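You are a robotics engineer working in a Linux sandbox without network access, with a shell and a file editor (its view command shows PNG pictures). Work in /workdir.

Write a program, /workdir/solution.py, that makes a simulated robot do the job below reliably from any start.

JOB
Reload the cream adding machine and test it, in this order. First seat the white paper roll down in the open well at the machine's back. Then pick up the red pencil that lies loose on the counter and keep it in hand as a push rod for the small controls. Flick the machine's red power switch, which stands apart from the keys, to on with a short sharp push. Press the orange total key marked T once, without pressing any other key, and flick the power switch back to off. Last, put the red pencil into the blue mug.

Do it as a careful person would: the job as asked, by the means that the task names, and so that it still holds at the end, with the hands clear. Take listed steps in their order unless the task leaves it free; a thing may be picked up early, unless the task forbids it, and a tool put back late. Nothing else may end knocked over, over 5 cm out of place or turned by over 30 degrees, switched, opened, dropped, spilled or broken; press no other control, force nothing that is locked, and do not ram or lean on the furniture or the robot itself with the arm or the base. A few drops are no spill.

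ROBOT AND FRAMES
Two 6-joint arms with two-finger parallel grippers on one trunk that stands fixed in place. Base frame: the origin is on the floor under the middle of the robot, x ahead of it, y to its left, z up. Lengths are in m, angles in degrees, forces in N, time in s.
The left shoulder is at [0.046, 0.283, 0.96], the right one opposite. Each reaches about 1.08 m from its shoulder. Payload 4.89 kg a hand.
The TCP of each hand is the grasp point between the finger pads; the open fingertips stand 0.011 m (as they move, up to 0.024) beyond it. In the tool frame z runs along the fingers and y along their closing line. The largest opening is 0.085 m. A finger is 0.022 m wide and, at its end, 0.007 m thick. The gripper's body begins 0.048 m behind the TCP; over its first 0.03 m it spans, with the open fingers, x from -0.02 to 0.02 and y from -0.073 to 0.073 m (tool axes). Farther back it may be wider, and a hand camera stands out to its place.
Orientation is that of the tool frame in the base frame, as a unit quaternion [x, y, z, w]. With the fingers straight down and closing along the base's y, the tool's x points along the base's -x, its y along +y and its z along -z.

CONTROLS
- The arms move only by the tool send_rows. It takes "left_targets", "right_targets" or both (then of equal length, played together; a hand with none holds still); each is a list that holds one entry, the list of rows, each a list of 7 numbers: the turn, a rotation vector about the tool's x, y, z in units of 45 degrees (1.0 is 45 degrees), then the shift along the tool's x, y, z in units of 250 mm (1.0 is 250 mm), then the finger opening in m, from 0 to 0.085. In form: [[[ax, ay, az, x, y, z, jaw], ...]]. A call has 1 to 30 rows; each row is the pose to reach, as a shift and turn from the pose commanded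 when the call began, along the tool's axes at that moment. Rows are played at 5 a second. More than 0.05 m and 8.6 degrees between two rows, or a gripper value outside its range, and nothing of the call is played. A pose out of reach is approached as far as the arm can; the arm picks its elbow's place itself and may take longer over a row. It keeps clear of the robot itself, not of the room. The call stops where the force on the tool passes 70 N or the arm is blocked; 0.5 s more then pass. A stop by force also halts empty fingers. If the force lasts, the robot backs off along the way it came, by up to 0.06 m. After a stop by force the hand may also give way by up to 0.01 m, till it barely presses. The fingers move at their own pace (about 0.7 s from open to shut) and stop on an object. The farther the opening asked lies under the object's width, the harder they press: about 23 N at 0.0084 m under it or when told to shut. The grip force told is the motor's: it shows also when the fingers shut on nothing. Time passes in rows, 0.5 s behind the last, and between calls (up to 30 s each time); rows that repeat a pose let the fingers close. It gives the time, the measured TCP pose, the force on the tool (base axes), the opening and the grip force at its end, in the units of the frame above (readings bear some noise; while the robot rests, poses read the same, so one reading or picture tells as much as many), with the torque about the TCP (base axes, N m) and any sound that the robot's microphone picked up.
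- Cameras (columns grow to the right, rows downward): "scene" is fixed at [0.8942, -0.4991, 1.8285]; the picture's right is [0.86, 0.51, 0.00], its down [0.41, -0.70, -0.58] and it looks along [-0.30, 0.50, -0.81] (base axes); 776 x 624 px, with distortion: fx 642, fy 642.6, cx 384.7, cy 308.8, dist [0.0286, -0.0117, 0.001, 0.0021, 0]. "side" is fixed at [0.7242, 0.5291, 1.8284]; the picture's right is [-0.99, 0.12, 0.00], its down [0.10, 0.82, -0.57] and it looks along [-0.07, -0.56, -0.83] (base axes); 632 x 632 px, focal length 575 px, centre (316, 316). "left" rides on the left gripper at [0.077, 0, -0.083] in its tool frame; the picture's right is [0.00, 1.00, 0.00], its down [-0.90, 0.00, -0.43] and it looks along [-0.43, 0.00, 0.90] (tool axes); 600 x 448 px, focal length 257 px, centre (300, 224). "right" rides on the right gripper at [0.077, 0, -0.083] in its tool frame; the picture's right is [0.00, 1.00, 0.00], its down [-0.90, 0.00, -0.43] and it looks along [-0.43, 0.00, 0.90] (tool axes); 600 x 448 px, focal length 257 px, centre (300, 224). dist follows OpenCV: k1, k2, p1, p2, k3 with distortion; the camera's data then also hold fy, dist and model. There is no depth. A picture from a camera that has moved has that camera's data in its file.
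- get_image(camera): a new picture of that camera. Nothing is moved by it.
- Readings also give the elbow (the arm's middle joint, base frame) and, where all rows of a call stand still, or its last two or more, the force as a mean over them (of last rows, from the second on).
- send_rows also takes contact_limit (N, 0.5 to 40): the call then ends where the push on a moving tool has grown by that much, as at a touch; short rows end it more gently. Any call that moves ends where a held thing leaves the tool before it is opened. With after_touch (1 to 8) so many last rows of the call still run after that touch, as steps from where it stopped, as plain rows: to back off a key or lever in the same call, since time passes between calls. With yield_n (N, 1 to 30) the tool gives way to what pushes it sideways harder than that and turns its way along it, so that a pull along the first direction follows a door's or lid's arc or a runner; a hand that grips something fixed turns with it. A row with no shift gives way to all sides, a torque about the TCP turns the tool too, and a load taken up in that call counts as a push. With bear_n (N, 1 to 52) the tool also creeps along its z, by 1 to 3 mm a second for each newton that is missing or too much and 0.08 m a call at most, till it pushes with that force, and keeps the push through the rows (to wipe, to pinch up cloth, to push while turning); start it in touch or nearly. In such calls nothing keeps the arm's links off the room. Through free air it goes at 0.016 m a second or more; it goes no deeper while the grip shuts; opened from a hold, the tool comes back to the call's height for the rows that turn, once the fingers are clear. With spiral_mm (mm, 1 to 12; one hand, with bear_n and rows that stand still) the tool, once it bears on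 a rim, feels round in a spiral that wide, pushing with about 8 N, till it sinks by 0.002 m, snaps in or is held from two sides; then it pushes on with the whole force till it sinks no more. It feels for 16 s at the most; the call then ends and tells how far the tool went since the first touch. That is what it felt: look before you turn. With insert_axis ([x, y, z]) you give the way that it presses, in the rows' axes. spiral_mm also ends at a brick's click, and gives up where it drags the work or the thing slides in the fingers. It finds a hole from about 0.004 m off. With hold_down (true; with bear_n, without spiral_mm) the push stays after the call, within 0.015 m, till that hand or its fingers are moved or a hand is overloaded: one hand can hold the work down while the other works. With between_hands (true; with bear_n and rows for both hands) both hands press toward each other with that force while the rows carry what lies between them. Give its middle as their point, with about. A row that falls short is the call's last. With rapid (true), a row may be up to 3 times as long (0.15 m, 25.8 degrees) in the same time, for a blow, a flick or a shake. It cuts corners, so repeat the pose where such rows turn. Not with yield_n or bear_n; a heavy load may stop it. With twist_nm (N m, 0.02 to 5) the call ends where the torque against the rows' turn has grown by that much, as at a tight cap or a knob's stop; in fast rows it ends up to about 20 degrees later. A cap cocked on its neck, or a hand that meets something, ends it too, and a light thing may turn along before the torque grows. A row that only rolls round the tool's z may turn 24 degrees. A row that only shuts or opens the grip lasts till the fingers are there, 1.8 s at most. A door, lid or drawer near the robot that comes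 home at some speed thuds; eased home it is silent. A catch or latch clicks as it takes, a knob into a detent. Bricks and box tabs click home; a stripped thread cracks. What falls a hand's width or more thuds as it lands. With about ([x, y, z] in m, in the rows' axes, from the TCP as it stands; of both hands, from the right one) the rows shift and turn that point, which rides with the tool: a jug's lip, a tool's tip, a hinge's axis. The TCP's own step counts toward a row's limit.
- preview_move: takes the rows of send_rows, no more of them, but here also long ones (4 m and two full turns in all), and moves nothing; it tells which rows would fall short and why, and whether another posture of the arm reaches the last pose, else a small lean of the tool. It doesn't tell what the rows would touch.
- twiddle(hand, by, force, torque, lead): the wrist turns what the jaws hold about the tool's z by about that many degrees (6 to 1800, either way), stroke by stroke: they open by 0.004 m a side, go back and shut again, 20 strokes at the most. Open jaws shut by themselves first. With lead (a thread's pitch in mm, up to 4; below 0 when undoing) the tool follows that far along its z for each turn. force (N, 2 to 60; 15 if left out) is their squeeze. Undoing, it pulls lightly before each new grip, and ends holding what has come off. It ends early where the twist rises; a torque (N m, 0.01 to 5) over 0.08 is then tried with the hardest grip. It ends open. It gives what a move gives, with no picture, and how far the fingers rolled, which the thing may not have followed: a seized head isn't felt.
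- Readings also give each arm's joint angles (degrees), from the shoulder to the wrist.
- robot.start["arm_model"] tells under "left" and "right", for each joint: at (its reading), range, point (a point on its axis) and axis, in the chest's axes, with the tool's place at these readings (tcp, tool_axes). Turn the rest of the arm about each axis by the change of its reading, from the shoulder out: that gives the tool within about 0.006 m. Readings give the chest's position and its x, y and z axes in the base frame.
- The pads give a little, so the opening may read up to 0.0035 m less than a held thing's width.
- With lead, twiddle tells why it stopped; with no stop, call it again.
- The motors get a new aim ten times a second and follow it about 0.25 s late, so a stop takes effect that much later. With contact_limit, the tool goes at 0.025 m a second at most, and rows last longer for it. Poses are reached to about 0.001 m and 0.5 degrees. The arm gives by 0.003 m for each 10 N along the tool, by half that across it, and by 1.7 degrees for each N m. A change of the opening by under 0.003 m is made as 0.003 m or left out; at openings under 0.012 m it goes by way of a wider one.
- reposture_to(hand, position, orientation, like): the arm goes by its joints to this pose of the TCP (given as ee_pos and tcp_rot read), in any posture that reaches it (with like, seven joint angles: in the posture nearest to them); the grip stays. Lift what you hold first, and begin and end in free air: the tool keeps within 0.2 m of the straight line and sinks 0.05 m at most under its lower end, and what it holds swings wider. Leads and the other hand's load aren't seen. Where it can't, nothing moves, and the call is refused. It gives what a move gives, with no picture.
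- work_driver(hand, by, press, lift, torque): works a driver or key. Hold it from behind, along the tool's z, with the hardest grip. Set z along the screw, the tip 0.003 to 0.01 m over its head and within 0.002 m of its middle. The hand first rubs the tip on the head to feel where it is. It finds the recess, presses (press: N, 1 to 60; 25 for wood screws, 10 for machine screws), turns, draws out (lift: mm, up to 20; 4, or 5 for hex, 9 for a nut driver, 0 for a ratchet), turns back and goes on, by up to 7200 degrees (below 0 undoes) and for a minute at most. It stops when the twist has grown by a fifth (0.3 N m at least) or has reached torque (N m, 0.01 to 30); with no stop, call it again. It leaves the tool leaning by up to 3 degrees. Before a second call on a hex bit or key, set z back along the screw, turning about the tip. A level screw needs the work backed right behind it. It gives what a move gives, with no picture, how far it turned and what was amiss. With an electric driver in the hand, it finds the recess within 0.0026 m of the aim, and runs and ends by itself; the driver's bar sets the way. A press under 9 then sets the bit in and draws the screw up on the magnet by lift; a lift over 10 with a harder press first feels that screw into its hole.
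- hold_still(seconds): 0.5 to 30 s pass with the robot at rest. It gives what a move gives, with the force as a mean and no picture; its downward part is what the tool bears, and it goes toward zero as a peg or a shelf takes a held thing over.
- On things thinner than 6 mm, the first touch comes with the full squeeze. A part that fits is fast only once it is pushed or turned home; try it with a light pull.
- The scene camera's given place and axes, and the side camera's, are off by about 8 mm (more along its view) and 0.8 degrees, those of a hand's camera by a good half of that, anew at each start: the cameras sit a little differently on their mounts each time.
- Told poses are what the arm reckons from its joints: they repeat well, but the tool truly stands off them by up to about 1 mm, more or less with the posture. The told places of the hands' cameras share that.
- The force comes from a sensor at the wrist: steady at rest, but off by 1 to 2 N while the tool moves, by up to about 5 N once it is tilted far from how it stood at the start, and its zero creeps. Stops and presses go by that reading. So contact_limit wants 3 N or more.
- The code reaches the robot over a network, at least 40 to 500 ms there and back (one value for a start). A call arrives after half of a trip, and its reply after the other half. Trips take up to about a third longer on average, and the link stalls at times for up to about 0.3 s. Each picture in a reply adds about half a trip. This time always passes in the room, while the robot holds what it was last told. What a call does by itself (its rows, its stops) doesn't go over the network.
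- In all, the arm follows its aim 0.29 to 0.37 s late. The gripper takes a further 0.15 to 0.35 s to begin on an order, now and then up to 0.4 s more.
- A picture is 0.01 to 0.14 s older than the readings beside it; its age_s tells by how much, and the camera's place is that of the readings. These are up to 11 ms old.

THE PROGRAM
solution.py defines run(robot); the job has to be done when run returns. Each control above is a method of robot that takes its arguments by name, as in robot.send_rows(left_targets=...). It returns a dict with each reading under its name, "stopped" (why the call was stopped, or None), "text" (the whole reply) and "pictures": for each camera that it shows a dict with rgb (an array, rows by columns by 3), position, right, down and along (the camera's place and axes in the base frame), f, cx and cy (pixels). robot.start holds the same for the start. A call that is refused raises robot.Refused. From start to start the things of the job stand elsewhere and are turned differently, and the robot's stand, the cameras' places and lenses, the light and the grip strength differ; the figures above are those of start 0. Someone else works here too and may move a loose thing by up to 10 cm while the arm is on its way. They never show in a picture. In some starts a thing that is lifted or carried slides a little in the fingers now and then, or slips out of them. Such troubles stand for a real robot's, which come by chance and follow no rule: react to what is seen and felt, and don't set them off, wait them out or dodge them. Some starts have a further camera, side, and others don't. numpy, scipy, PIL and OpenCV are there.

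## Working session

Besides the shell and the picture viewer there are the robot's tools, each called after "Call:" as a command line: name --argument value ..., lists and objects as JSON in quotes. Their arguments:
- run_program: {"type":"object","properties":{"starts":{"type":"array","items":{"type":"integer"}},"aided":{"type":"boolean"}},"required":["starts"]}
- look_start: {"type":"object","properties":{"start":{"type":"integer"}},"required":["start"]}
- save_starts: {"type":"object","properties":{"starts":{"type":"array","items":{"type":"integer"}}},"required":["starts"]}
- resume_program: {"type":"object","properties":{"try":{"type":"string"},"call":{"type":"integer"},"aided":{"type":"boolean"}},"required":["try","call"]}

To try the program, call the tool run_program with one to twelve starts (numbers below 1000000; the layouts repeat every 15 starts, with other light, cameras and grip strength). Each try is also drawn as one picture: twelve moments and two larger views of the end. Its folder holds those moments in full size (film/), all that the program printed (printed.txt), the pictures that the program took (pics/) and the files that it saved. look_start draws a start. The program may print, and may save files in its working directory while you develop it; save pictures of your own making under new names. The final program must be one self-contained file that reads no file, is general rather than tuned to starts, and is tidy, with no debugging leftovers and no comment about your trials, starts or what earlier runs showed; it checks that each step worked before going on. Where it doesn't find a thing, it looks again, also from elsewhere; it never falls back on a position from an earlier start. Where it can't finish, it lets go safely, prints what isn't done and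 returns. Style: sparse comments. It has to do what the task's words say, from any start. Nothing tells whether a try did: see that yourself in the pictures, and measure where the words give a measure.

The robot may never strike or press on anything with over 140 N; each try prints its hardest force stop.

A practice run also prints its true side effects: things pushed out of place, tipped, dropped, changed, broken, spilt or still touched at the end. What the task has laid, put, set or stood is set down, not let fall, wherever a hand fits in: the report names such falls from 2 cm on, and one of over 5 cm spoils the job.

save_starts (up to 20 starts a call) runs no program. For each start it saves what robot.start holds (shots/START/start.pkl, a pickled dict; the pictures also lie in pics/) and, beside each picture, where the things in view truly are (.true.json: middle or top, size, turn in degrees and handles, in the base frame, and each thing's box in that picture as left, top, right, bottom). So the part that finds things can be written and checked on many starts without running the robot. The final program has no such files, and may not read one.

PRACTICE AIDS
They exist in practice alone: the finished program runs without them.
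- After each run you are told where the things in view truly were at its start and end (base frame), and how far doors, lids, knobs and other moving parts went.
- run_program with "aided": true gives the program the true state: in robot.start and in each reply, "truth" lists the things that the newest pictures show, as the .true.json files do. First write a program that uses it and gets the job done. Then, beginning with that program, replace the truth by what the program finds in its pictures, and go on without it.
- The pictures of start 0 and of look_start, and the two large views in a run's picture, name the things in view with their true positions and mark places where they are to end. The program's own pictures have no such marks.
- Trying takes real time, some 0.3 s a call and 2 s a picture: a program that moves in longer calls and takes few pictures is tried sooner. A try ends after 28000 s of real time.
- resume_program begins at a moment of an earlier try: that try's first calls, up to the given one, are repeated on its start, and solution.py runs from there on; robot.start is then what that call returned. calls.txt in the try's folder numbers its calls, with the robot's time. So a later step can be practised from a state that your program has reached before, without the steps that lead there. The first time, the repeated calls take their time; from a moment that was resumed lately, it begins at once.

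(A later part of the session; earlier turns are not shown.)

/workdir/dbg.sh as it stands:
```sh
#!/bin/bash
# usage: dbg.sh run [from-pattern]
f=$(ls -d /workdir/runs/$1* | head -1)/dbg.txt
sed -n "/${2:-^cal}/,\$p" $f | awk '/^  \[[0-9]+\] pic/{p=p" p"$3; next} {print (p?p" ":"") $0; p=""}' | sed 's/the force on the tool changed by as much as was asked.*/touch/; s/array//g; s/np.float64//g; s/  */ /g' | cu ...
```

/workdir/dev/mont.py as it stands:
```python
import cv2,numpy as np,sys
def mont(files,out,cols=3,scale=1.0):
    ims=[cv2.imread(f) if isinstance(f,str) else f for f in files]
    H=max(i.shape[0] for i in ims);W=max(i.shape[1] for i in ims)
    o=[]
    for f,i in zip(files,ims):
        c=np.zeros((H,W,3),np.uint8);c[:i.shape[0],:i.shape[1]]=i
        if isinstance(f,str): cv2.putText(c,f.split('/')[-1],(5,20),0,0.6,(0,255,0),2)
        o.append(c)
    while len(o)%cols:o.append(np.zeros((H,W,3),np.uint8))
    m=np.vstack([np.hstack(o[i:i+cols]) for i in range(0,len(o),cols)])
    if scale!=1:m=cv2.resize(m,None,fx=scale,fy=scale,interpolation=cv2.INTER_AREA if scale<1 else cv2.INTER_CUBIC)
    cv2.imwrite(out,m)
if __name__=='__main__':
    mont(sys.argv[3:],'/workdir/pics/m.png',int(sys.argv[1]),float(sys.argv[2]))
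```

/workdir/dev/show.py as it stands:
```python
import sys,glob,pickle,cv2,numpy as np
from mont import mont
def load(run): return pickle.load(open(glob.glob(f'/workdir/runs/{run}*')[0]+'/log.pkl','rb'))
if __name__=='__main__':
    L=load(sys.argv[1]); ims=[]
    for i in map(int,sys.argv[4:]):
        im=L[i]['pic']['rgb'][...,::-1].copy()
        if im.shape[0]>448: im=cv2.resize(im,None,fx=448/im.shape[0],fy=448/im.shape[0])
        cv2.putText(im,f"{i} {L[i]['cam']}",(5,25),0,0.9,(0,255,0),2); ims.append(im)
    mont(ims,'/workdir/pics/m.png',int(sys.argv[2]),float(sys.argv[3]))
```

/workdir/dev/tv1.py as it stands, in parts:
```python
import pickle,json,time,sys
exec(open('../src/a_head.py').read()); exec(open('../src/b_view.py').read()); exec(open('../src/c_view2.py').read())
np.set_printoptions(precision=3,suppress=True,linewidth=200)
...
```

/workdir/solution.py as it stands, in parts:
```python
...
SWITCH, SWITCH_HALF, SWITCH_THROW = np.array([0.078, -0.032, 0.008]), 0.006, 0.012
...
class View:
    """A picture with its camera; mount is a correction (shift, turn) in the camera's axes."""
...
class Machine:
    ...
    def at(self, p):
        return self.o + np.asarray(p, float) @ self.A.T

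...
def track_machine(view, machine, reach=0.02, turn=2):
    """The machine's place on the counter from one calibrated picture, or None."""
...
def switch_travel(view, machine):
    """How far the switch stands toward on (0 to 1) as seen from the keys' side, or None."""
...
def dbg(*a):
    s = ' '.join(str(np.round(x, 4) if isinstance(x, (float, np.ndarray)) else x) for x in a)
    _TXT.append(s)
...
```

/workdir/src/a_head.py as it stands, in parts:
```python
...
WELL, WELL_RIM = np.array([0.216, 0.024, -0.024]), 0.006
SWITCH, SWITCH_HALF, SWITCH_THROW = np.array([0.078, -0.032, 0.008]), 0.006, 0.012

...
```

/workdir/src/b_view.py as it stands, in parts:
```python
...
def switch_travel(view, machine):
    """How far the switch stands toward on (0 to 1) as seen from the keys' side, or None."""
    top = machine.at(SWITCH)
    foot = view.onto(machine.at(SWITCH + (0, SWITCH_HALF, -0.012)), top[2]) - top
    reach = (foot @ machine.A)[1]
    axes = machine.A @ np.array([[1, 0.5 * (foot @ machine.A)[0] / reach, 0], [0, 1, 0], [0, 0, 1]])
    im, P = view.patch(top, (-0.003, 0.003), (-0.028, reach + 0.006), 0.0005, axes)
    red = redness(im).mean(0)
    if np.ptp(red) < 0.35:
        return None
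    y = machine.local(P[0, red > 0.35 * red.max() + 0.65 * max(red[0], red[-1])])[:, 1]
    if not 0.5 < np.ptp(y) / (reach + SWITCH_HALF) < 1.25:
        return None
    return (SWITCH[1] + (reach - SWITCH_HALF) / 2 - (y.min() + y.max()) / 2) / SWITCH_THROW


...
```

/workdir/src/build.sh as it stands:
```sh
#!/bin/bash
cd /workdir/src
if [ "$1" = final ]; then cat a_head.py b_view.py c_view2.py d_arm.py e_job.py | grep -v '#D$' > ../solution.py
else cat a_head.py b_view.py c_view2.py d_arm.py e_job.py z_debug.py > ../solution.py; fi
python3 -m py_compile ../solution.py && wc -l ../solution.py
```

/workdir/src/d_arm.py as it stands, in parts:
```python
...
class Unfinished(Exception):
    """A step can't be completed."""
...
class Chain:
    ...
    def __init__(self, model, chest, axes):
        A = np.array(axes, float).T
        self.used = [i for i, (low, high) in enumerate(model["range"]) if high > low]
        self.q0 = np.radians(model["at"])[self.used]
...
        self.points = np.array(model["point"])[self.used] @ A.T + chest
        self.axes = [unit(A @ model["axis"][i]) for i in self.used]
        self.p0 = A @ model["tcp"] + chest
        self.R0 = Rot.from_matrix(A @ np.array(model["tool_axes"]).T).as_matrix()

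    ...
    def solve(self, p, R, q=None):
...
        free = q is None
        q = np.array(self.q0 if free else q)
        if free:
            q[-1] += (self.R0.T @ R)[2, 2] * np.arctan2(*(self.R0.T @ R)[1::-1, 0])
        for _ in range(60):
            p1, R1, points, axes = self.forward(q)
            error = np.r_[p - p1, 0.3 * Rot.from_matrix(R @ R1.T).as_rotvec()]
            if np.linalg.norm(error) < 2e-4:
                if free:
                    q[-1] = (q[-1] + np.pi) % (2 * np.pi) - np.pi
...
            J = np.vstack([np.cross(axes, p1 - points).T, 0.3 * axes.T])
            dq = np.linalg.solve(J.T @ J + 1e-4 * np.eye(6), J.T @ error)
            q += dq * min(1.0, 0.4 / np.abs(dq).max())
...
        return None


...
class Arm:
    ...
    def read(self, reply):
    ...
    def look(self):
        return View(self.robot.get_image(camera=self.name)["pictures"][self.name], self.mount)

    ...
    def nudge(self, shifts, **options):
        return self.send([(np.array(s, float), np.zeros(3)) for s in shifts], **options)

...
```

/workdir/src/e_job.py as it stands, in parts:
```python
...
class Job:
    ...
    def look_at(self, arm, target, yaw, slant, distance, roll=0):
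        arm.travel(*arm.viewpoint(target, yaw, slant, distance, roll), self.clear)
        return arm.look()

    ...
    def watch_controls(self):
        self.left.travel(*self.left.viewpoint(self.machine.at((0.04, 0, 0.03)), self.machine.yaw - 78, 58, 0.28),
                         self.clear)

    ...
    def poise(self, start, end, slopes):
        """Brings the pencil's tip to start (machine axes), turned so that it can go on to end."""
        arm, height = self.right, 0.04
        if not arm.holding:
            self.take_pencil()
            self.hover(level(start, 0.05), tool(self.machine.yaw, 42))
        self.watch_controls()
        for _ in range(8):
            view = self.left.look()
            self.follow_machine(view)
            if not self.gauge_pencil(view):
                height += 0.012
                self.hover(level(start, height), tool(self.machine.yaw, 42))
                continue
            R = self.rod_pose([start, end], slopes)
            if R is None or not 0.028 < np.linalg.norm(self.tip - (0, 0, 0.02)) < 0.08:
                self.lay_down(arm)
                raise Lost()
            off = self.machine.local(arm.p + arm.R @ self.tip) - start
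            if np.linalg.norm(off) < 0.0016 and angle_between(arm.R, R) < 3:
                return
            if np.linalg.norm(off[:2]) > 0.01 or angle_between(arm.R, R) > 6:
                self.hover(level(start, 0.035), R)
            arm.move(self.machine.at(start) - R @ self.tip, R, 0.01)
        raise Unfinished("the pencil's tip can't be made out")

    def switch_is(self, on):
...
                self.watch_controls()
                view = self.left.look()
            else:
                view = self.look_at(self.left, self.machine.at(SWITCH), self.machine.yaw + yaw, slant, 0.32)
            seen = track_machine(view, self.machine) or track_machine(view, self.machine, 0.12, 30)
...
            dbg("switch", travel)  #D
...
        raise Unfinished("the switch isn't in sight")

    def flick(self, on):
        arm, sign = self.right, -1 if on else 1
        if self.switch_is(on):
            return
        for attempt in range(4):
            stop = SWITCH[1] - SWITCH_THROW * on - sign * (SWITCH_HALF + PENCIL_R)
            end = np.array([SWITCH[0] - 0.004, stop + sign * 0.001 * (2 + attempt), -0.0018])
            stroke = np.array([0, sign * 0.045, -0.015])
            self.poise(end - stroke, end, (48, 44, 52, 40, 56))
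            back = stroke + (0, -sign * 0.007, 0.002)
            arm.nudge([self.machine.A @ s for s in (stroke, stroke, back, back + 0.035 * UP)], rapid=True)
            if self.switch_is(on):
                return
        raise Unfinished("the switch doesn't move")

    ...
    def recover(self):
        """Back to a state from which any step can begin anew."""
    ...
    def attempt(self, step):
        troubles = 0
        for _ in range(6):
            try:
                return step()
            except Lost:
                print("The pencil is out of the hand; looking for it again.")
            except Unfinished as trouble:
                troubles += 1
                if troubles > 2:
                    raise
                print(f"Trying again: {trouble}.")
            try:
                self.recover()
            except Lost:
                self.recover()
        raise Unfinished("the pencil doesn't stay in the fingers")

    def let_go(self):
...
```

View /workdir/runs/013_start10/film.png

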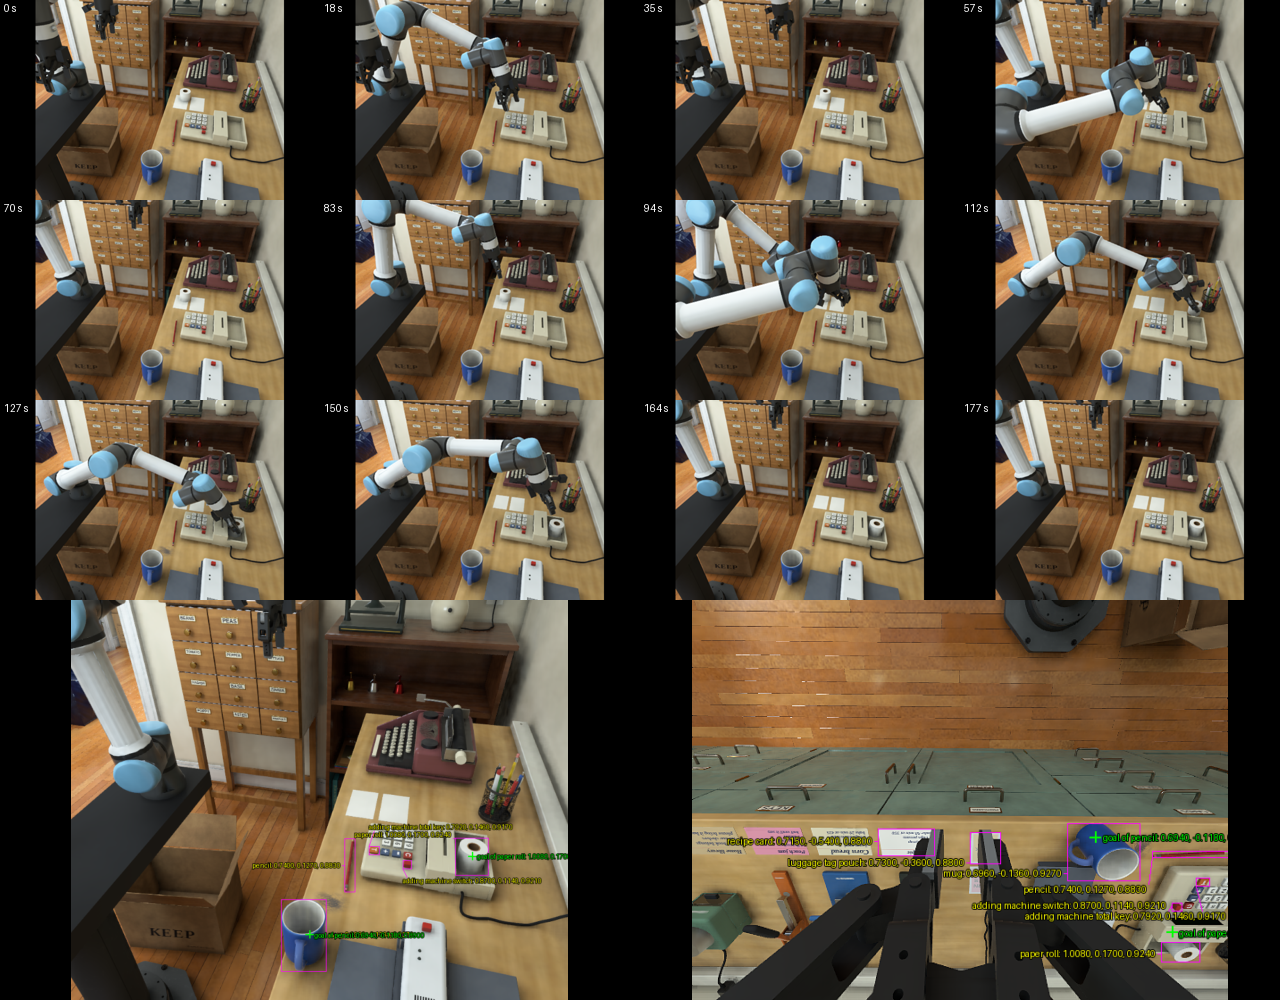

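```bash
cd /workdir && python3 - <<'E'
import re
def sub(f,a,b):
    s=open(f).read(); assert s.count(a)==1,(f,a,s.count(a)); open(f,'w').write(s.replace(a,b))
f='src/d_arm.py'
sub(f,"""        margin = np.array([3, 3, 10, 3, 3, 3])
        self.low, self.high = np.radians(np.array(model["range"])[self.used].T + [margin, -margin])
""","""        self.low, self.high = np.radians(np.array(model["range"])[self.used].T)
        self.margin = np.radians([3, 3, 12, 3, 3, 3])
""")
sub(f,'''        """Joint angles within range for a pose, continuing from q or else in the first posture; or None."""''',
'''        """Joint angles for a pose, going on from q, or else in the first posture and with a margin; or None."""''')
sub(f,"""                return q if np.all((q > self.low) & (q < self.high)) else None
""","""                return q if np.all(np.minimum(q - self.low, self.high - q) > free * self.margin) else None
""")
sub(f,"q[2] = max(q[2], self.low[2] - 0.05)","q[2] = max(q[2], self.low[2] + 0.05)")
f='src/e_job.py'
sub(f,'''        self.watch_controls()
        travel = switch_travel(self.left.look(), self.machine)
        for yaw, slant in ((-95, 45), (-65, 35)):
            if travel is None:
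                view = self.look_at(self.left, self.machine.at(SWITCH), self.machine.yaw + yaw, slant, 0.32)
                travel = switch_travel(view, self.machine)
        dbg("switch", travel)  #D
        if travel is None:
            raise Unfinished("the switch isn't in sight")
        return abs(travel - on) < 0.25
''','''        for yaw, slant in ((None, None), (-95, 45), (-65, 35)):
            if yaw is None:
                self.watch_controls()
                view = self.left.look()
            else:
                view = self.look_at(self.left, self.machine.at(SWITCH), self.machine.yaw + yaw, slant, 0.32)
            seen = track_machine(view, self.machine) or track_machine(view, self.machine, 0.12, 30)
            travel = seen and switch_travel(view, seen)
            dbg("switch", travel)  #D
            if travel is not None:
                return abs(travel - on) < 0.17
        raise Unfinished("the switch isn't in sight")
''')
sub(f,"stop + sign * 0.0012 * attempt, -0.0018])","stop + sign * 0.001 * (2 + attempt), -0.0018])")
E
src/build.sh; cd dev; cat > t11.py <<'E'
import sys,pickle,numpy as np,re,glob
sys.path.insert(0,'/workdir')
from show import load
import solution as S
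from solution import *
for run in ['013_start7','013_start12','013_start4','013_start1/','013_start9']:
    d='/workdir/runs/'+run.rstrip('/')
    L=pickle.load(open(d+'/log.pkl','rb')); T=open(d+'/dbg.txt').read().split('\n')
    cal=[l for l in T if l.startswith('cal')][-1]
    v=[np.array(x.split(),float) for x in re.findall(r'\[([^\]]*)\]',cal)]
    m=Machine(v[0]); mount=v[1]/1e3
    out=[]
    for i,l in enumerate(T):
        if l.startswith('switch'):
            k=int(T[i-1].split()[2]); view=View(L[k]['pic'],mount)
            seen=track_machine(view,m)
            out.append((round(float(l.split()[1]),2), round(switch_travel(view,seen),2) if seen else None))
    print(run,v[0],out)
E
python3 t11.py
```

```text
1382 ../solution.py
013_start7 [ 0.7426  0.0962  0.9189 -0.0013] [(0.05, np.float64(-0.03)), (0.69, np.float64(0.65)), (0.98, np.float64(0.92)), (1.01, np.float64(0.97)), (-0.01, np.float64(-0.05))]
013_start12 [ 0.7917  0.0961  0.9195 -0.0047] [(-0.05, np.float64(-0.07)), (0.92, np.float64(0.92)), (0.97, np.float64(0.93)), (-0.08, np.float64(-0.1))]
013_start4 [ 0.7912  0.0965  0.9203 -0.005 ] [(-0.05, np.float64(-0.07)), (0.91, np.float64(0.91)), (0.91, np.float64(0.91)), (-0.09, np.float64(-0.07))]
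013_start1/ [0.7914 0.146  0.9211 0.0011] [(-0.14, np.float64(-0.06)), (0.86, np.float64(0.96)), (0.9, np.float64(0.98)), (0.11, np.float64(0.19))]
013_start9 [ 0.7904  0.0959  0.9216 -0.0044] [(-0.23, np.float64(-0.04)), (0.79, np.float64(0.98)), (0.86, np.float64(1.02)), (-0.21, np.float64(-0.07))]
```

```bash
cd /workdir && python3 - <<'E'
def sub(f,a,b):
    s=open(f).read(); assert s.count(a)==1,(f,a,s.count(a)); open(f,'w').write(s.replace(a,b))
sub('src/b_view.py',"return (SWITCH[1] + (reach - SWITCH_HALF) / 2 - (y.min() + y.max()) / 2) / SWITCH_THROW",
"return (SWITCH[1] + SWITCH_BLUR + (reach - SWITCH_HALF - y.min() - y.max()) / 2) / SWITCH_THROW")
sub('src/a_head.py',"SWITCH, SWITCH_HALF, SWITCH_THROW = np.array([0.078, -0.032, 0.008]), 0.006, 0.012",
"SWITCH, SWITCH_HALF, SWITCH_THROW, SWITCH_BLUR = np.array([0.078, -0.032, 0.008]), 0.006, 0.012, 0.0006")
f='src/e_job.py'
sub(f,"return abs(travel - on) < 0.17","return abs(travel - on) < 0.15")
sub(f,'''        troubles = 0
        for _ in range(6):
            try:
                return step()
            except Lost:
                print("The pencil is out of the hand; looking for it again.")
            except Unfinished as trouble:
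                troubles += 1
                if troubles > 2:
                    raise
                print(f"Trying again: {trouble}.")
            try:
                self.recover()
            except Lost:
                self.recover()
        raise Unfinished("the pencil doesn't stay in the fingers")
''','''        troubles = 0
        for k in range(8):
            try:
                if k:
                    self.recover()
                return step()
            except Lost:
                print("What was held is out of the fingers; looking for it again.")
            except Unfinished as trouble:
                troubles += 1
                if troubles > 3:
                    raise
                print(f"Trying again: {trouble}.")
        raise Unfinished("things don't stay in the fingers")
''')
E
src/build.sh
```

```text
1380 ../solution.py
```

Call:
run_program --starts '[10,13,6,8,11,16,1015,2022]'

```text
start 10: the program ran to its end; ended at 310 s after 158 calls; force stops 0; side effects: none; picture: runs/014_start10/film.png
truly, at the start (base frame, m): paper roll middle [0.75, 0.4, 0.909], turned 0.0 degrees; adding machine roll well top [1.008, 0.17, 0.896], turned -90.0 degrees; pencil middle [0.74, 0.127, 0.883], turned 94.0 degrees; adding machine switch middle [0.87, 0.114, 0.921], slid to 0.0 (shut 0.0, open 0.012); adding machine total key middle [0.792, 0.146, 0.917], slid to -0.0 (shut 0.0, open 0.003); mug middle [0.696, -0.136, 0.927], turned -83.0 degrees
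truly, at the end (base frame, m): paper roll middle [1.007, 0.17, 0.924], turned -8.0 degrees; adding machine roll well top [1.008, 0.17, 0.896], turned -90.0 degrees; pencil middle [0.74, 0.188, 0.883], turned 92.0 degrees; adding machine switch middle [0.87, 0.114, 0.921], slid to 0.0 (shut 0.0, open 0.012); adding machine total key middle [0.792, 0.146, 0.917], slid to -0.0 (shut 0.0, open 0.003); mug middle [0.696, -0.136, 0.927], turned -83.0 degrees; luggage tag pouch middle [0.73, -0.36, 0.88], turned -90.0 degrees; recipe card middle [0.715, -0.54, 0.88], turned -90.0 degrees
truly, parts that move: adding machine switch slides from 0 (shut) to 12 (open) mm: 0 at the start, 0 to 0 on the way, 0 at the end; adding machine total key slides from 0 (shut) to 3 (open) mm: -0 at the start, -0 to -0 on the way, -0 at the end; adding machine three key slides from 0 (shut) to 3 (open) mm: -0 at the start, -0 to -0 on the way, -0 at the end; adding machine six key slides from 0 (shut) to 3 (open) mm: -0 at the start, -0 to -0 on the way, -0 at the end; adding machine plus key slides from 0 (shut) to 3 (open) mm: -0 at the start, -0 to -0 on the way, -0 at the end; adding machine minus key slides from 0 (shut) to 3 (open) mm: -0 at the start, -0 to -0 on the way, -0 at the end; adding machine two key slides from 0 (shut) to 3 (open) mm: -0 at the start, -0 to -0 on the way, -0 at the end; adding machine five key slides from 0 (shut) to 3 (open) mm: -0 at the start, -0 to -0 on the way, -0 at the end
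Trying again: the right hand can't reach [0.74 0.16 1.  ].
Trying again: the right hand can't reach [0.88 0.16 1.02].
Trying again: the right hand can't reach [0.88 0.16 1.04].
Stopped: the right hand can't reach [0.88 0.16 1.04]. Not done: switch on, press the total key, switch off, put the pencil into the mug.

start 13: the program ran to its end; ended at 281 s after 173 calls; force stops 0; side effects: none; picture: runs/014_start13/film.png
truly, at the start (base frame, m): paper roll middle [0.7, 0.35, 0.909], turned 0.0 degrees; adding machine roll well top [0.958, 0.12, 0.896], turned -90.0 degrees; pencil middle [0.67, 0.131, 0.883], turned -105.0 degrees; adding machine switch middle [0.82, 0.064, 0.921], slid to 0.0 (shut 0.0, open 0.012); adding machine total key middle [0.742, 0.096, 0.917], slid to -0.0 (shut 0.0, open 0.003); mug middle [0.636, -0.179, 0.927], turned 89.0 degrees; typewriter p key middle [0.767, 0.522, 0.939], slid to -0.0 (shut 0.0, open 0.005); typewriter l key middle [0.742, 0.538, 0.926], slid to -0.0 (shut 0.0, open 0.005); blank card middle [0.685, 0.32, 0.88], turned -90.0 degrees; typewriter zero key middle [0.792, 0.53, 0.952], slid to -0.0 (shut 0.0, open 0.005); typewriter o key middle [0.767, 0.546, 0.939], slid to -0.0 (shut 0.0, open 0.005); typewriter k key middle [0.742, 0.561, 0.926], slid to -0.0 (shut 0.0, open 0.005); typewriter nine key middle [0.792, 0.554, 0.952], slid to -0.0 (shut 0.0, open 0.005); typewriter i key middle [0.767, 0.569, 0.939], slid to -0.0 (shut 0.0, open 0.005); typewriter m key middle [0.717, 0.577, 0.913], slid to -0.0 (shut 0.0, open 0.005); typewriter j key middle [0.742, 0.585, 0.926], slid to -0.0 (shut 0.0, open 0.005)
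truly, at the end (base frame, m): paper roll middle [0.957, 0.118, 0.924], turned -9.0 degrees; adding machine roll well top [0.958, 0.12, 0.896], turned -90.0 degrees; pencil middle [0.651, -0.183, 0.96], turned -146.0 degrees; adding machine switch middle [0.82, 0.064, 0.921], slid to 0.0 (shut 0.0, open 0.012); adding machine total key middle [0.742, 0.096, 0.917], slid to -0.0 (shut 0.0, open 0.003); mug middle [0.636, -0.179, 0.927], turned 89.0 degrees; blank card middle [0.685, 0.32, 0.88], turned -90.0 degrees; typewriter l key middle [0.742, 0.538, 0.926], slid to -0.0 (shut 0.0, open 0.005); typewriter p key middle [0.767, 0.522, 0.939], slid to -0.0 (shut 0.0, open 0.005); typewriter m key middle [0.717, 0.577, 0.913], slid to -0.0 (shut 0.0, open 0.005); typewriter k key middle [0.742, 0.561, 0.926], slid to -0.0 (shut 0.0, open 0.005); luggage tag pouch middle [0.68, -0.41, 0.88], turned -90.0 degrees; typewriter o key middle [0.767, 0.546, 0.939], slid to -0.0 (shut 0.0, open 0.005); typewriter j key middle [0.742, 0.585, 0.926], slid to -0.0 (shut 0.0, open 0.005); typewriter n key middle [0.717, 0.6, 0.913], slid to -0.0 (shut 0.0, open 0.005); typewriter zero key middle [0.792, 0.53, 0.952], slid to -0.0 (shut 0.0, open 0.005)
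truly, parts that move: adding machine switch slides from 0 (shut) to 12 (open) mm: 0 at the start, 0 to 12 on the way, 0 at the end; adding machine total key slides from 0 (shut) to 3 (open) mm: -0 at the start, -0 to 3 on the way, -0 at the end; typewriter p key slides from 0 (shut) to 5 (open) mm: -0 at the start, -0 to -0 on the way, -0 at the end; typewriter l key slides from 0 (shut) to 5 (open) mm: -0 at the start, -0 to -0 on the way, -0 at the end; typewriter zero key slides from 0 (shut) to 5 (open) mm: -0 at the start, -0 to -0 on the way, -0 at the end; typewriter o key slides from 0 (shut) to 5 (open) mm: -0 at the start, -0 to -0 on the way, -0 at the end; typewriter k key slides from 0 (shut) to 5 (open) mm: -0 at the start, -0 to -0 on the way, -0 at the end; typewriter nine key slides from 0 (shut) to 5 (open) mm: -0 at the start, -0 to -0 on the way, -0 at the end
The job is done.

start 6: the program ran to its end; ended at 333 s after 162 calls; force stops 0; side effects: none; picture: runs/014_start6/film.png
truly, at the start (base frame, m): paper roll middle [0.7, 0.35, 0.909], turned 0.0 degrees; adding machine roll well top [0.958, 0.12, 0.896], turned -90.0 degrees; pencil middle [0.689, -0.036, 0.883], turned -19.0 degrees; adding machine switch middle [0.82, 0.064, 0.921], slid to 0.0 (shut 0.0, open 0.012); adding machine total key middle [0.742, 0.096, 0.917], slid to -0.0 (shut 0.0, open 0.003); mug middle [0.642, -0.299, 0.927], turned 87.0 degrees; blank card middle [0.685, 0.32, 0.88], turned -90.0 degrees; adding machine zero key middle [0.742, 0.154, 0.917], slid to -0.0 (shut 0.0, open 0.003); adding machine one key middle [0.768, 0.18, 0.917], slid to -0.0 (shut 0.0, open 0.003); adding machine two key middle [0.768, 0.154, 0.917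], slid to -0.0 (shut 0.0, open 0.003); adding machine three key middle [0.768, 0.128, 0.917], slid to -0.0 (shut 0.0, open 0.003); adding machine four key middle [0.794, 0.18, 0.917], slid to -0.0 (shut 0.0, open 0.003); adding machine five key middle [0.794, 0.154, 0.917], slid to -0.0 (shut 0.0, open 0.003); adding machine plus key middle [0.768, 0.096, 0.917], slid to -0.0 (shut 0.0, open 0.003); blank card middle [0.775, 0.32, 0.88], turned -90.0 degrees; adding machine six key middle [0.794, 0.128, 0.917], slid to -0.0 (shut 0.0, open 0.003)
truly, at the end (base frame, m): paper roll middle [0.957, 0.119, 0.924], turned -8.0 degrees; adding machine roll well top [0.958, 0.12, 0.896], turned -90.0 degrees; pencil middle [0.656, -0.303, 0.96], turned -143.0 degrees; adding machine switch middle [0.82, 0.064, 0.921], slid to 0.0 (shut 0.0, open 0.012); adding machine total key middle [0.742, 0.096, 0.917], slid to -0.0 (shut 0.0, open 0.003); mug middle [0.642, -0.299, 0.927], turned 87.0 degrees; blank card middle [0.685, 0.32, 0.88], turned -90.0 degrees; typewriter l key middle [0.742, 0.538, 0.926], slid to -0.0 (shut 0.0, open 0.005); typewriter p key middle [0.767, 0.522, 0.939], slid to -0.0 (shut 0.0, open 0.005); typewriter k key middle [0.742, 0.561, 0.926], slid to -0.0 (shut 0.0, open 0.005); typewriter m key middle [0.717, 0.577, 0.913], slid to -0.0 (shut 0.0, open 0.005); typewriter o key middle [0.767, 0.546, 0.939], slid to -0.0 (shut 0.0, open 0.005); typewriter zero key middle [0.792, 0.53, 0.952], slid to -0.0 (shut 0.0, open 0.005); typewriter j key middle [0.742, 0.585, 0.926], slid to -0.0 (shut 0.0, open 0.005); typewriter n key middle [0.717, 0.6, 0.913], slid to -0.0 (shut 0.0, open 0.005); typewriter i key middle [0.767, 0.569, 0.939], slid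 to -0.0 (shut 0.0, open 0.005)
truly, parts that move: adding machine switch slides from 0 (shut) to 12 (open) mm: 0 at the start, 0 to 12 on the way, 0 at the end; adding machine total key slides from 0 (shut) to 3 (open) mm: -0 at the start, -0 to 2.8 on the way, -0 at the end; adding machine zero key slides from 0 (shut) to 3 (open) mm: -0 at the start, -0 to -0 on the way, -0 at the end; adding machine one key slides from 0 (shut) to 3 (open) mm: -0 at the start, -0 to -0 on the way, -0 at the end; adding machine two key slides from 0 (shut) to 3 (open) mm: -0 at the start, -0 to -0 on the way, -0 at the end; adding machine three key slides from 0 (shut) to 3 (open) mm: -0 at the start, -0 to -0 on the way, -0 at the end; adding machine four key slides from 0 (shut) to 3 (open) mm: -0 at the start, -0 to -0 on the way, -0 at the end; adding machine five key slides from 0 (shut) to 3 (open) mm: -0 at the start, -0 to -0 on the way, -0 at the end
The job is done.

start 8: the program ran to its end; ended at 301 s after 169 calls; force stops 0; side effects: none; picture: runs/014_start8/film.png
truly, at the start (base frame, m): paper roll middle [0.75, 0.35, 0.909], turned 0.0 degrees; adding machine roll well top [1.008, 0.12, 0.896], turned -90.0 degrees; pencil middle [0.764, -0.051, 0.883], turned -20.0 degrees; adding machine switch middle [0.87, 0.064, 0.921], slid to 0.0 (shut 0.0, open 0.012); adding machine total key middle [0.792, 0.096, 0.917], slid to -0.0 (shut 0.0, open 0.003); mug middle [0.696, -0.263, 0.927], turned -81.0 degrees
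truly, at the end (base frame, m): paper roll middle [1.008, 0.119, 0.924], turned -8.0 degrees; adding machine roll well top [1.008, 0.12, 0.896], turned -90.0 degrees; pencil middle [0.709, -0.232, 0.96], turned -145.0 degrees; adding machine switch middle [0.87, 0.064, 0.921], slid to 0.0 (shut 0.0, open 0.012); adding machine total key middle [0.792, 0.096, 0.917], slid to -0.0 (shut 0.0, open 0.003); mug middle [0.696, -0.263, 0.927], turned -81.0 degrees; luggage tag pouch middle [0.73, -0.41, 0.88], turned -90.0 degrees
truly, parts that move: adding machine switch slides from 0 (shut) to 12 (open) mm: 0 at the start, 0 to 12 on the way, 0 at the end; adding machine total key slides from 0 (shut) to 3 (open) mm: -0 at the start, -0 to 3 on the way, -0 at the end; adding machine three key slides from 0 (shut) to 3 (open) mm: -0 at the start, -0 to -0 on the way, -0 at the end; adding machine two key slides from 0 (shut) to 3 (open) mm: -0 at the start, -0 to -0 on the way, -0 at the end; adding machine six key slides from 0 (shut) to 3 (open) mm: -0 at the start, -0 to -0 on the way, -0 at the end; adding machine five key slides from 0 (shut) to 3 (open) mm: -0 at the start, -0 to -0 on the way, -0 at the end; adding machine zero key slides from 0 (shut) to 3 (open) mm: -0 at the start, -0 to -0 on the way, -0 at the end; adding machine plus key slides from 0 (shut) to 3 (open) mm: -0 at the start, -0 to -0 on the way, -0 at the end
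Trying again: the pencil isn't in the mug.
The job is done.

start 11: the program ran to its end; ended at 282 s after 176 calls; force stops 0; side effects: none; picture: runs/014_start11/film.png
truly, at the start (base frame, m): paper roll middle [0.75, 0.35, 0.909], turned 0.0 degrees; adding machine roll well top [1.008, 0.12, 0.896], turned -90.0 degrees; pencil middle [0.826, -0.014, 0.883], turned -7.0 degrees; adding machine switch middle [0.87, 0.064, 0.921], slid to 0.0 (shut 0.0, open 0.012); adding machine total key middle [0.792, 0.096, 0.917], slid to -0.0 (shut 0.0, open 0.003); mug middle [0.698, -0.291, 0.927], turned 91.0 degrees
truly, at the end (base frame, m): paper roll middle [1.007, 0.12, 0.924], turned -9.0 degrees; adding machine roll well top [1.008, 0.12, 0.896], turned -90.0 degrees; pencil middle [0.716, -0.299, 0.961], turned -143.0 degrees; adding machine switch middle [0.87, 0.064, 0.921], slid to 0.0 (shut 0.0, open 0.012); adding machine total key middle [0.792, 0.096, 0.917], slid to -0.0 (shut 0.0, open 0.003); mug middle [0.698, -0.291, 0.927], turned 91.0 degrees; luggage tag pouch middle [0.73, -0.41, 0.88], turned -90.0 degrees
truly, parts that move: adding machine switch slides from 0 (shut) to 12 (open) mm: 0 at the start, 0 to 12 on the way, 0 at the end; adding machine total key slides from 0 (shut) to 3 (open) mm: -0 at the start, -0 to 2.9 on the way, -0 at the end; adding machine three key slides from 0 (shut) to 3 (open) mm: -0 at the start, -0 to -0 on the way, -0 at the end; adding machine two key slides from 0 (shut) to 3 (open) mm: -0 at the start, -0 to -0 on the way, -0 at the end; adding machine six key slides from 0 (shut) to 3 (open) mm: -0 at the start, -0 to -0 on the way, -0 at the end; adding machine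 five key slides from 0 (shut) to 3 (open) mm: -0 at the start, -0 to -0 on the way, -0 at the end; adding machine plus key slides from 0 (shut) to 3 (open) mm: -0 at the start, -0 to -0 on the way, -0 at the end; adding machine zero key slides from 0 (shut) to 3 (open) mm: -0 at the start, -0 to -0 on the way, -0 at the end
The job is done.

start 16: the program ran to its end; ended at 348 s after 169 calls; force stops 0; side effects: none; picture: runs/014_start16/film.png
truly, at the start (base frame, m): paper roll middle [0.727, 0.39, 0.909], turned -133.0 degrees; adding machine roll well top [1.008, 0.17, 0.896], turned -90.0 degrees; pencil middle [0.803, -0.014, 0.883], turned -13.0 degrees; adding machine switch middle [0.87, 0.114, 0.921], slid to 0.0 (shut 0.0, open 0.012); adding machine total key middle [0.792, 0.146, 0.917], slid to -0.0 (shut 0.0, open 0.003); mug middle [0.697, -0.144, 0.927], turned 118.0 degrees; blank card middle [0.735, 0.37, 0.88], turned -90.0 degrees; adding machine zero key middle [0.792, 0.204, 0.917], slid to -0.0 (shut 0.0, open 0.003)
truly, at the end (base frame, m): paper roll middle [1.009, 0.17, 0.924], turned -141.0 degrees; adding machine roll well top [1.008, 0.17, 0.896], turned -90.0 degrees; pencil middle [0.722, -0.149, 0.96], turned -145.0 degrees; adding machine switch middle [0.87, 0.114, 0.921], slid to 0.0 (shut 0.0, open 0.012); adding machine total key middle [0.792, 0.146, 0.917], slid to -0.0 (shut 0.0, open 0.003); mug middle [0.697, -0.144, 0.927], turned 118.0 degrees; blank card middle [0.735, 0.37, 0.88], turned -90.0 degrees
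truly, parts that move: adding machine switch slides from 0 (shut) to 12 (open) mm: 0 at the start, 0 to 12 on the way, 0 at the end; adding machine total key slides from 0 (shut) to 3 (open) mm: -0 at the start, -0 to 3 on the way, -0 at the end; adding machine zero key slides from 0 (shut) to 3 (open) mm: -0 at the start, -0 to -0 on the way, -0 at the end; adding machine three key slides from 0 (shut) to 3 (open) mm: -0 at the start, -0 to -0 on the way, -0 at the end; adding machine six key slides from 0 (shut) to 3 (open) mm: -0 at the start, -0 to -0 on the way, -0 at the end; adding machine two key slides from 0 (shut) to 3 (open) mm: -0 at the start, -0 to -0 on the way, -0 at the end; adding machine plus key slides from 0 (shut) to 3 (open) mm: -0 at the start, -0 to -0 on the way, -0 at the end; adding machine five key slides from 0 (shut) to 3 (open) mm: -0 at the start, -0 to -0 on the way, -0 at the end
The job is done.

start 1015: the program ran to its end; ended at 398 s after 232 calls; force stops 0; side effects: none; picture: runs/014_start1015/film.png
truly, at the start (base frame, m): paper roll middle [0.75, 0.4, 0.909], turned 0.0 degrees; adding machine roll well top [1.008, 0.17, 0.896], turned -90.0 degrees; pencil middle [0.74, 0.127, 0.883], turned 94.0 degrees; adding machine switch middle [0.87, 0.114, 0.921], slid to 0.0 (shut 0.0, open 0.012); adding machine total key middle [0.792, 0.146, 0.917], slid to -0.0 (shut 0.0, open 0.003); mug middle [0.696, -0.136, 0.927], turned -83.0 degrees
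truly, at the end (base frame, m): paper roll middle [1.008, 0.17, 0.924], turned -8.0 degrees; adding machine roll well top [1.008, 0.17, 0.896], turned -90.0 degrees; pencil middle [1.002, 0.032, 0.889], turned -143.0 degrees; adding machine switch middle [0.87, 0.114, 0.921], slid to 0.0 (shut 0.0, open 0.012); adding machine total key middle [0.792, 0.146, 0.917], slid to -0.0 (shut 0.0, open 0.003); mug middle [0.696, -0.136, 0.927], turned -83.0 degrees
truly, parts that move: adding machine switch slides from 0 (shut) to 12 (open) mm: 0 at the start, 0 to 12 on the way, 0 at the end; adding machine total key slides from 0 (shut) to 3 (open) mm: -0 at the start, -0 to 3 on the way, -0 at the end; adding machine three key slides from 0 (shut) to 3 (open) mm: -0 at the start, -0 to -0 on the way, -0 at the end; adding machine six key slides from 0 (shut) to 3 (open) mm: -0 at the start, -0 to -0 on the way, -0 at the end; adding machine two key slides from 0 (shut) to 3 (open) mm: -0 at the start, -0 to -0 on the way, -0 at the end; adding machine five key slides from 0 (shut) to 3 (open) mm: -0 at the start, -0 to -0 on the way, -0 at the end; adding machine plus key slides from 0 (shut) to 3 (open) mm: -0 at the start, -0 to -0 on the way, -0 at the end; adding machine zero key slides from 0 (shut) to 3 (open) mm: -0 at the start, -0 to -0 on the way, -0 at the end
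What was held is out of the fingers; looking for it again.
Trying again: the pencil is out of reach.
Trying again: the pencil is out of reach.
Trying again: the pencil is out of reach.
Stopped: the pencil is out of reach. Not done: put the pencil into the mug.

start 2022: the program ran to its end; ended at 268 s after 166 calls; force stops 0; side effects: none; picture: runs/014_start2022/film.png
truly, at the start (base frame, m): paper roll middle [0.747, 0.335, 0.909], turned 12.0 degrees; adding machine roll well top [1.008, 0.12, 0.896], turned -90.0 degrees; pencil middle [0.842, -0.067, 0.883], turned 6.0 degrees; adding machine switch middle [0.87, 0.064, 0.921], slid to 0.0 (shut 0.0, open 0.012); adding machine total key middle [0.792, 0.096, 0.917], slid to -0.0 (shut 0.0, open 0.003); mug middle [0.698, -0.162, 0.927], turned 0.0 degrees
truly, at the end (base frame, m): paper roll middle [1.008, 0.121, 0.924], turned 4.0 degrees; adding machine roll well top [1.008, 0.12, 0.896], turned -90.0 degrees; pencil middle [0.699, -0.154, 0.961], turned -146.0 degrees; adding machine switch middle [0.87, 0.064, 0.921], slid to 0.0 (shut 0.0, open 0.012); adding machine total key middle [0.792, 0.096, 0.917], slid to -0.0 (shut 0.0, open 0.003); mug middle [0.698, -0.163, 0.927], turned 0.0 degrees
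truly, parts that move: adding machine switch slides from 0 (shut) to 12 (open) mm: 0 at the start, 0 to 12 on the way, 0 at the end; adding machine total key slides from 0 (shut) to 3 (open) mm: -0 at the start, -0 to 3 on the way, -0 at the end; adding machine three key slides from 0 (shut) to 3 (open) mm: -0 at the start, -0 to -0 on the way, -0 at the end; adding machine two key slides from 0 (shut) to 3 (open) mm: -0 at the start, -0 to -0 on the way, -0 at the end; adding machine six key slides from 0 (shut) to 3 (open) mm: -0 at the start, -0 to -0 on the way, -0 at the end; adding machine five key slides from 0 (shut) to 3 (open) mm: -0 at the start, -0 to -0 on the way, -0 at the end; adding machine zero key slides from 0 (shut) to 3 (open) mm: -0 at the start, -0 to -0 on the way, -0 at the end; adding machine plus key slides from 0 (shut) to 3 (open) mm: -0 at the start, -0 to -0 on the way, -0 at the end
The job is done.
```

```bash
cd /workdir && sed -i 's#ls -d /workdir/runs/$1\* | head -1#ls -d /workdir/runs/$1 | head -1#' dbg.sh && sed -i "s#glob.glob(f'/workdir/runs/{run}\*')\[0\]#f'/workdir/runs/{run}'#" dev/show.py && ./dbg.sh 014_start10 "== switch on" | head -30; echo; ./dbg.sh 014_start1015 "== switch on" | head -80; echo; ./dbg.sh 014_start8 "== put"
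```

```text
== switch on
 p21 switch 0.0029
 p22 p23 spot mug 0.74 [ 0.6976 -0.102 0.9751]
 p24 p25 p26 p27 pencil [0.744 0.0562 0.8849 0.7346 0.1997 0.8848] [0.3392 0.2688] 0.1439
grasp 2.0 1 [0.7373 0.1628 0.9051] [-0.0068 0.1043 -0.9945] [(5.0), (0.8)]
 p28 offset False
settle [-2.4 0. -2.9] 0.4288
 p29 switch -0.0167
 p30 p31 spot mug 0.74 [ 0.6976 -0.102 0.9751]
 p32 p33 p34 p35 pencil [0.7491 0.1184 0.8846 0.7398 0.262 0.8846] [0.42 0.2544] 0.1439
grasp 7.0 1 [0.7388 0.2248 0.9073] [ 0.1668 0.1137 -0.9794] [(18.9), (5.8)]
 p36 offset [-0.1834 -0.0116 0. ]
 p37 offset [-0.2896 -0.0184 0. ]
 [113 t=215.5] stopped in row 12 (right hand): touch
touch True [0.3924 0.0044 0.2171]
settle [-0.3816 0.2149 -4.648 ] 0.0
 p38 p39 pencil [0.7454 0.1181 0.8855 0.7379 0.2611 0.8862] [0.4044 0.4476] 0.1432
grasp 8.7 1 [0.7389 0.2224 0.9069] [ 0.0766 0.2112 -0.9744] [(9.6), (6.3)]
 p40 offset [-0.2891 -0.0146 0. ]
 p41 offset [ 0.0553 0.0028 -0. ]
 [129 t=248.7] stopped in row 12 (right hand): touch
touch True [-0.1843 0.123 0.3146]
 p42 follow [ 0.1048 0.1597 0. -0.4513]
 p43 held [45.9406 0. 34.2279] 12.5517 0.0072
 p44 switch -0.0355
 p45 follow [0.1515 0.4753 0. 0.2378]
 p46 held [45.6885 0. 35.3008] 13.0276 0.0072
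 p47 switch 0.0071
 p48 follow [0.3502 0.3976 0. 1.0142]
 p49 held [45.7784 0. 34.9201] 12.8856 0.0072

== switch on
 p21 switch -0.0212
 p22 p23 spot mug 0.74 [ 0.695 -0.124 0.9756]
 p24 p25 p26 p27 pencil [0.7346 0.2001 0.885 0.7442 0.0563 0.8852] [0.3024 0.4103] 0.1441
grasp 2.0 1 [0.7372 0.1631 0.9056] [-0.0069 0.1043 -0.9945] [(5.0), (0.8)]
 p28 offset [-0.0813 -0.0054 0. ]
 p29 offset [ 0.2048 0.0136 -0. ]
 [97 t=183.7] stopped in row 12 (right hand): touch
touch True [-0.075 0.3211 -0.8594]
 p30 follow [-0.0251 0.3933 0. 0.7876]
 p31 held [47.0839 0. 26.4819] 7.2298 0.0072
 p32 follow [-0.0087 0.2737 0. 0.235 ]
 p33 held [47.0646 0. 26.5585] 6.9716 0.0072
 [108 t=202.2] None ['heard: click']
 p34 switch 0.971
== press the total key
 p35 follow [0.0833 0.1577 0. 0.5962]
 p36 held [46.4639 0. 26.9815] 7.4786 0.0068
 p37 follow [0.1912 0.3144 0. 0.9498]
 p38 held [47.6421 0. 26.1833] 6.2014 0.0068
key 0 -0.2 2.3
key 0 1.5 1.9
key 0 2.1 1.2
key 0 2.9 0.5
 [124 t=219.7] None ['heard: click']
key 1 3.4 -0.0
key 1 3.6 -0.3
key 1 4.8 -0.9
== switch off
 p39 switch 1.0317
 p40 follow [0.3184 0.0402 0. 1.8155]
 p41 held [47.5778 0. 26.2667] 6.3678 0.0068
 p42 follow [0.21 0.0814 0. 0.8644]
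 p43 held [48.6943 0. 25.7874] 3.8734 0.0068
 [138 t=235.2] stopped in row 4 (right hand): the held thing left the tool; the commanded pose is now the measured one ['heard: click']
 p44 switch -0.0071
== put the pencil into the mug
 p45 mug 0.8 [ 0.695 -0.1225 0.9756]
 p46 in mug 0.010064125
 p47 in mug 0.021391869
 p48 p49 spot mug 0.74 [ 0.697 -0.123 0.9756]
 p50 p51 settle [ 1.247 -2.6362 -1.7456] 0.3894
 p52 p53 pencil [ 0.9468 -0.0096 0.8954 1.0617 0.0764 0.8841] [3.4688 0.3205] 0.1439
 p54 pencil [ 0.944 -0.0104 0.8945 1.0609 0.0761 0.8843] [0.4526 0.0009] 0.1458
 p55 mug 0.75 [ 0.6955 -0.1215 0.9756]
 p56 in mug 0.008787394
 p57 in mug 0.01269269
 p58 p59 spot mug 0.74 [ 0.695 -0.124 0.9756]
 p60 p61 settle [-0.7306 -0.9626 -2.8456] 0.4988
 p62 p63 pencil [ 0.9467 -0.0094 0.8948 1.0619 0.0765 0.8834] [3.0067 0.2953] 0.1442
 p64 pencil [ 0.9445 -0.0101 0.8938 1.0613 0.0763 0.884 ] [0.4991 0.3387] 0.1457
settle [ 2.7 -2.4 1.9] 0.4288
 p65 mug 0.79 [ 0.695 -0.121 0.9756]
 p66 in mug 0.0075848103
 p67 in mug 0.011226654
settle [-0.2 -1. 2.4] 0.2807
 p68 p69 spot mug 0.73 [ 0.695 -0.124 0.9756]
 p70 p71 p72 p73 pencil [ 0.9464 -0.0096 0.895 1.0618 0.0764 0.8836] [3.1885 0.2791] 0.1444
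 p74 pencil [ 0.9438 -0.0103 0.8947 1.0609 0.0761 0.8841] [0.6682 0.0997] 0.146
 p75 mug 0.8 [ 0.695 -0.1225 0.9756]
 p76 in mug 0.005899906
 p77 in mug 0.022263288
 p78 p79 spot mug 0.74 [ 0.695 -0.124 0.9756]
 p80 p81 p82 p83 pencil [ 0.9472 -0.0095 0.8949 1.0623 0.0766 0.8833] [3.6711 0.3375] 0.1443
 p84 pencil [ 0.9439 -0.0103 0.8944 1.0607 0.0762 0.8842] [0.5309 0.0292] 0.1457
settle [-0.5 2.2 2.2] 0.4132
time {'send_rows': 720, 'get_image': 88} cpu 40

== put the pencil into the mug
 p45 mug 0.57 [ 0.6957 -0.2473 0.9746]
 p46 p47 held [47.9996 0. 22.1745] 0.2628 0.008
 [152 t=269.1] stopped in row 10 (right hand): touch
stow True [-0.1654 -0.5356 0.4916]
 p48 mug 0.55 [ 0.7017 -0.2758 0.9746]
 p49 in mug 0.00855422
 p50 in mug 0.058380842
settle [ 0.3819 0.9381 -2.5877] 0.3163
 p51 mug 0.5 [ 0.6957 -0.2473 0.9746]
 p52 in mug 0.7472844
time {'send_rows': 595, 'get_image': 71} cpu 15
```

```bash
cd /workdir/dev && python3 show.py 014_start1015 3 0.8 40 41 42 43 44 54
```

```text
(no output)
```

View /workdir/pics/m.png

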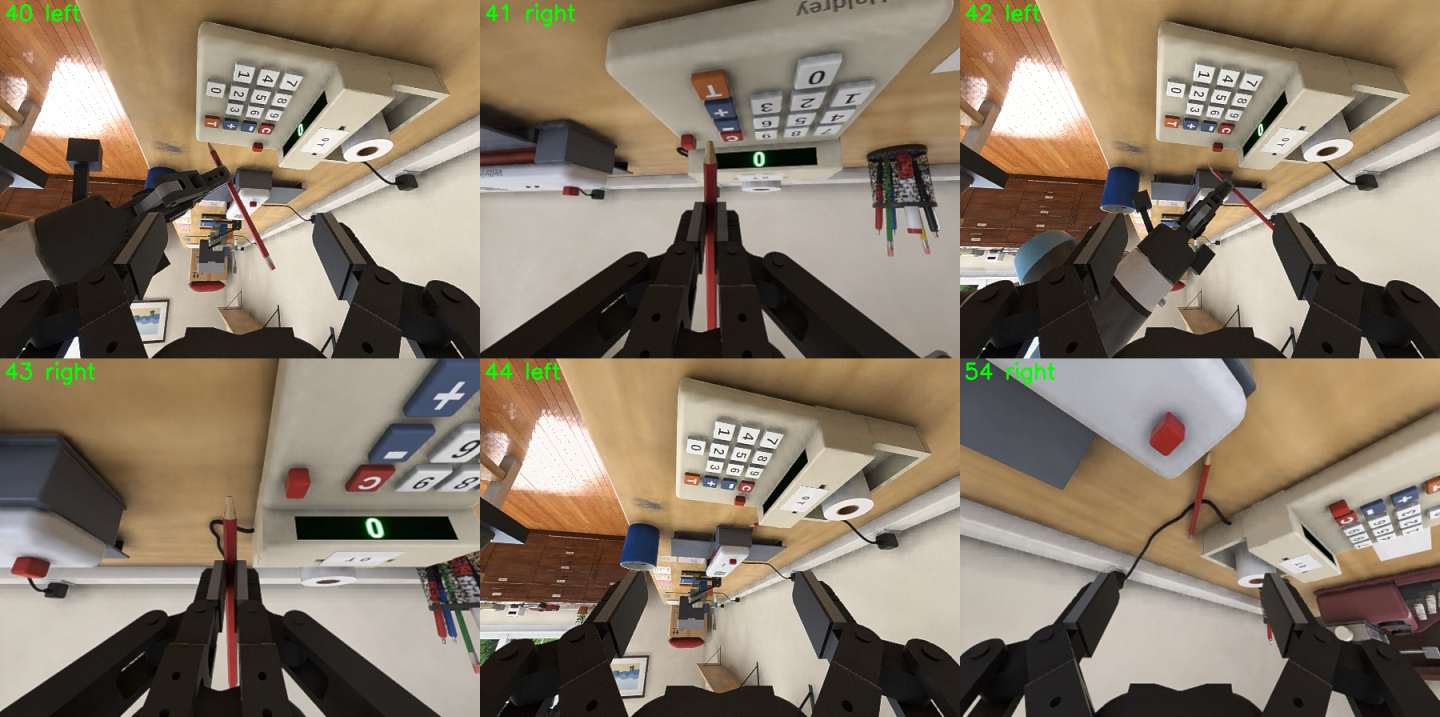

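```bash
cd /workdir && sed -n '134,139p' runs/014_start1015/calls.txt; cat src/a_head.py src/b_view.py src/c_view2.py src/d_arm.py > solution.py; cat >> solution.py <<'E'

def dbg(*a): pass
def run(robot):
    class A(Arm):
        def __init__(s, robot, name):
            s.robot, s.name, s.jaw, s.holding, s.clicks, s.mount = robot, name, 0.0, False, 0, np.zeros(6)
            class C: used=[0,1,3,4,5,6]
            s.chain=C
            s.read(robot.send_rows(**{name+"_targets":[[[0,0,0,0,0,0,0.0]]]}))
    arm=A(robot,"right")
    p0=arm.p.copy()
    stroke=np.array([0,0.045,-0.015])
    r=arm.nudge([stroke*0.62]*3); f0=arm.force.copy()
    for k in range(22):
        r=arm.nudge([stroke/45]*3)
        print(round((arm.p-p0)[1]*1e3-43,1), np.round(arm.force-f0,1), arm.width, r['right_grasp_force'], arm.clicks, r['stopped'])
    r=arm.nudge([-stroke*0.5]*3); print(arm.width)
E
```

```text
134 231.1 s send_rows
135 232.5 s send_rows
136 232.7 s get_image
137 233.3 s get_image
138 235.2 s send_rows
139 236.9 s send_rows
```

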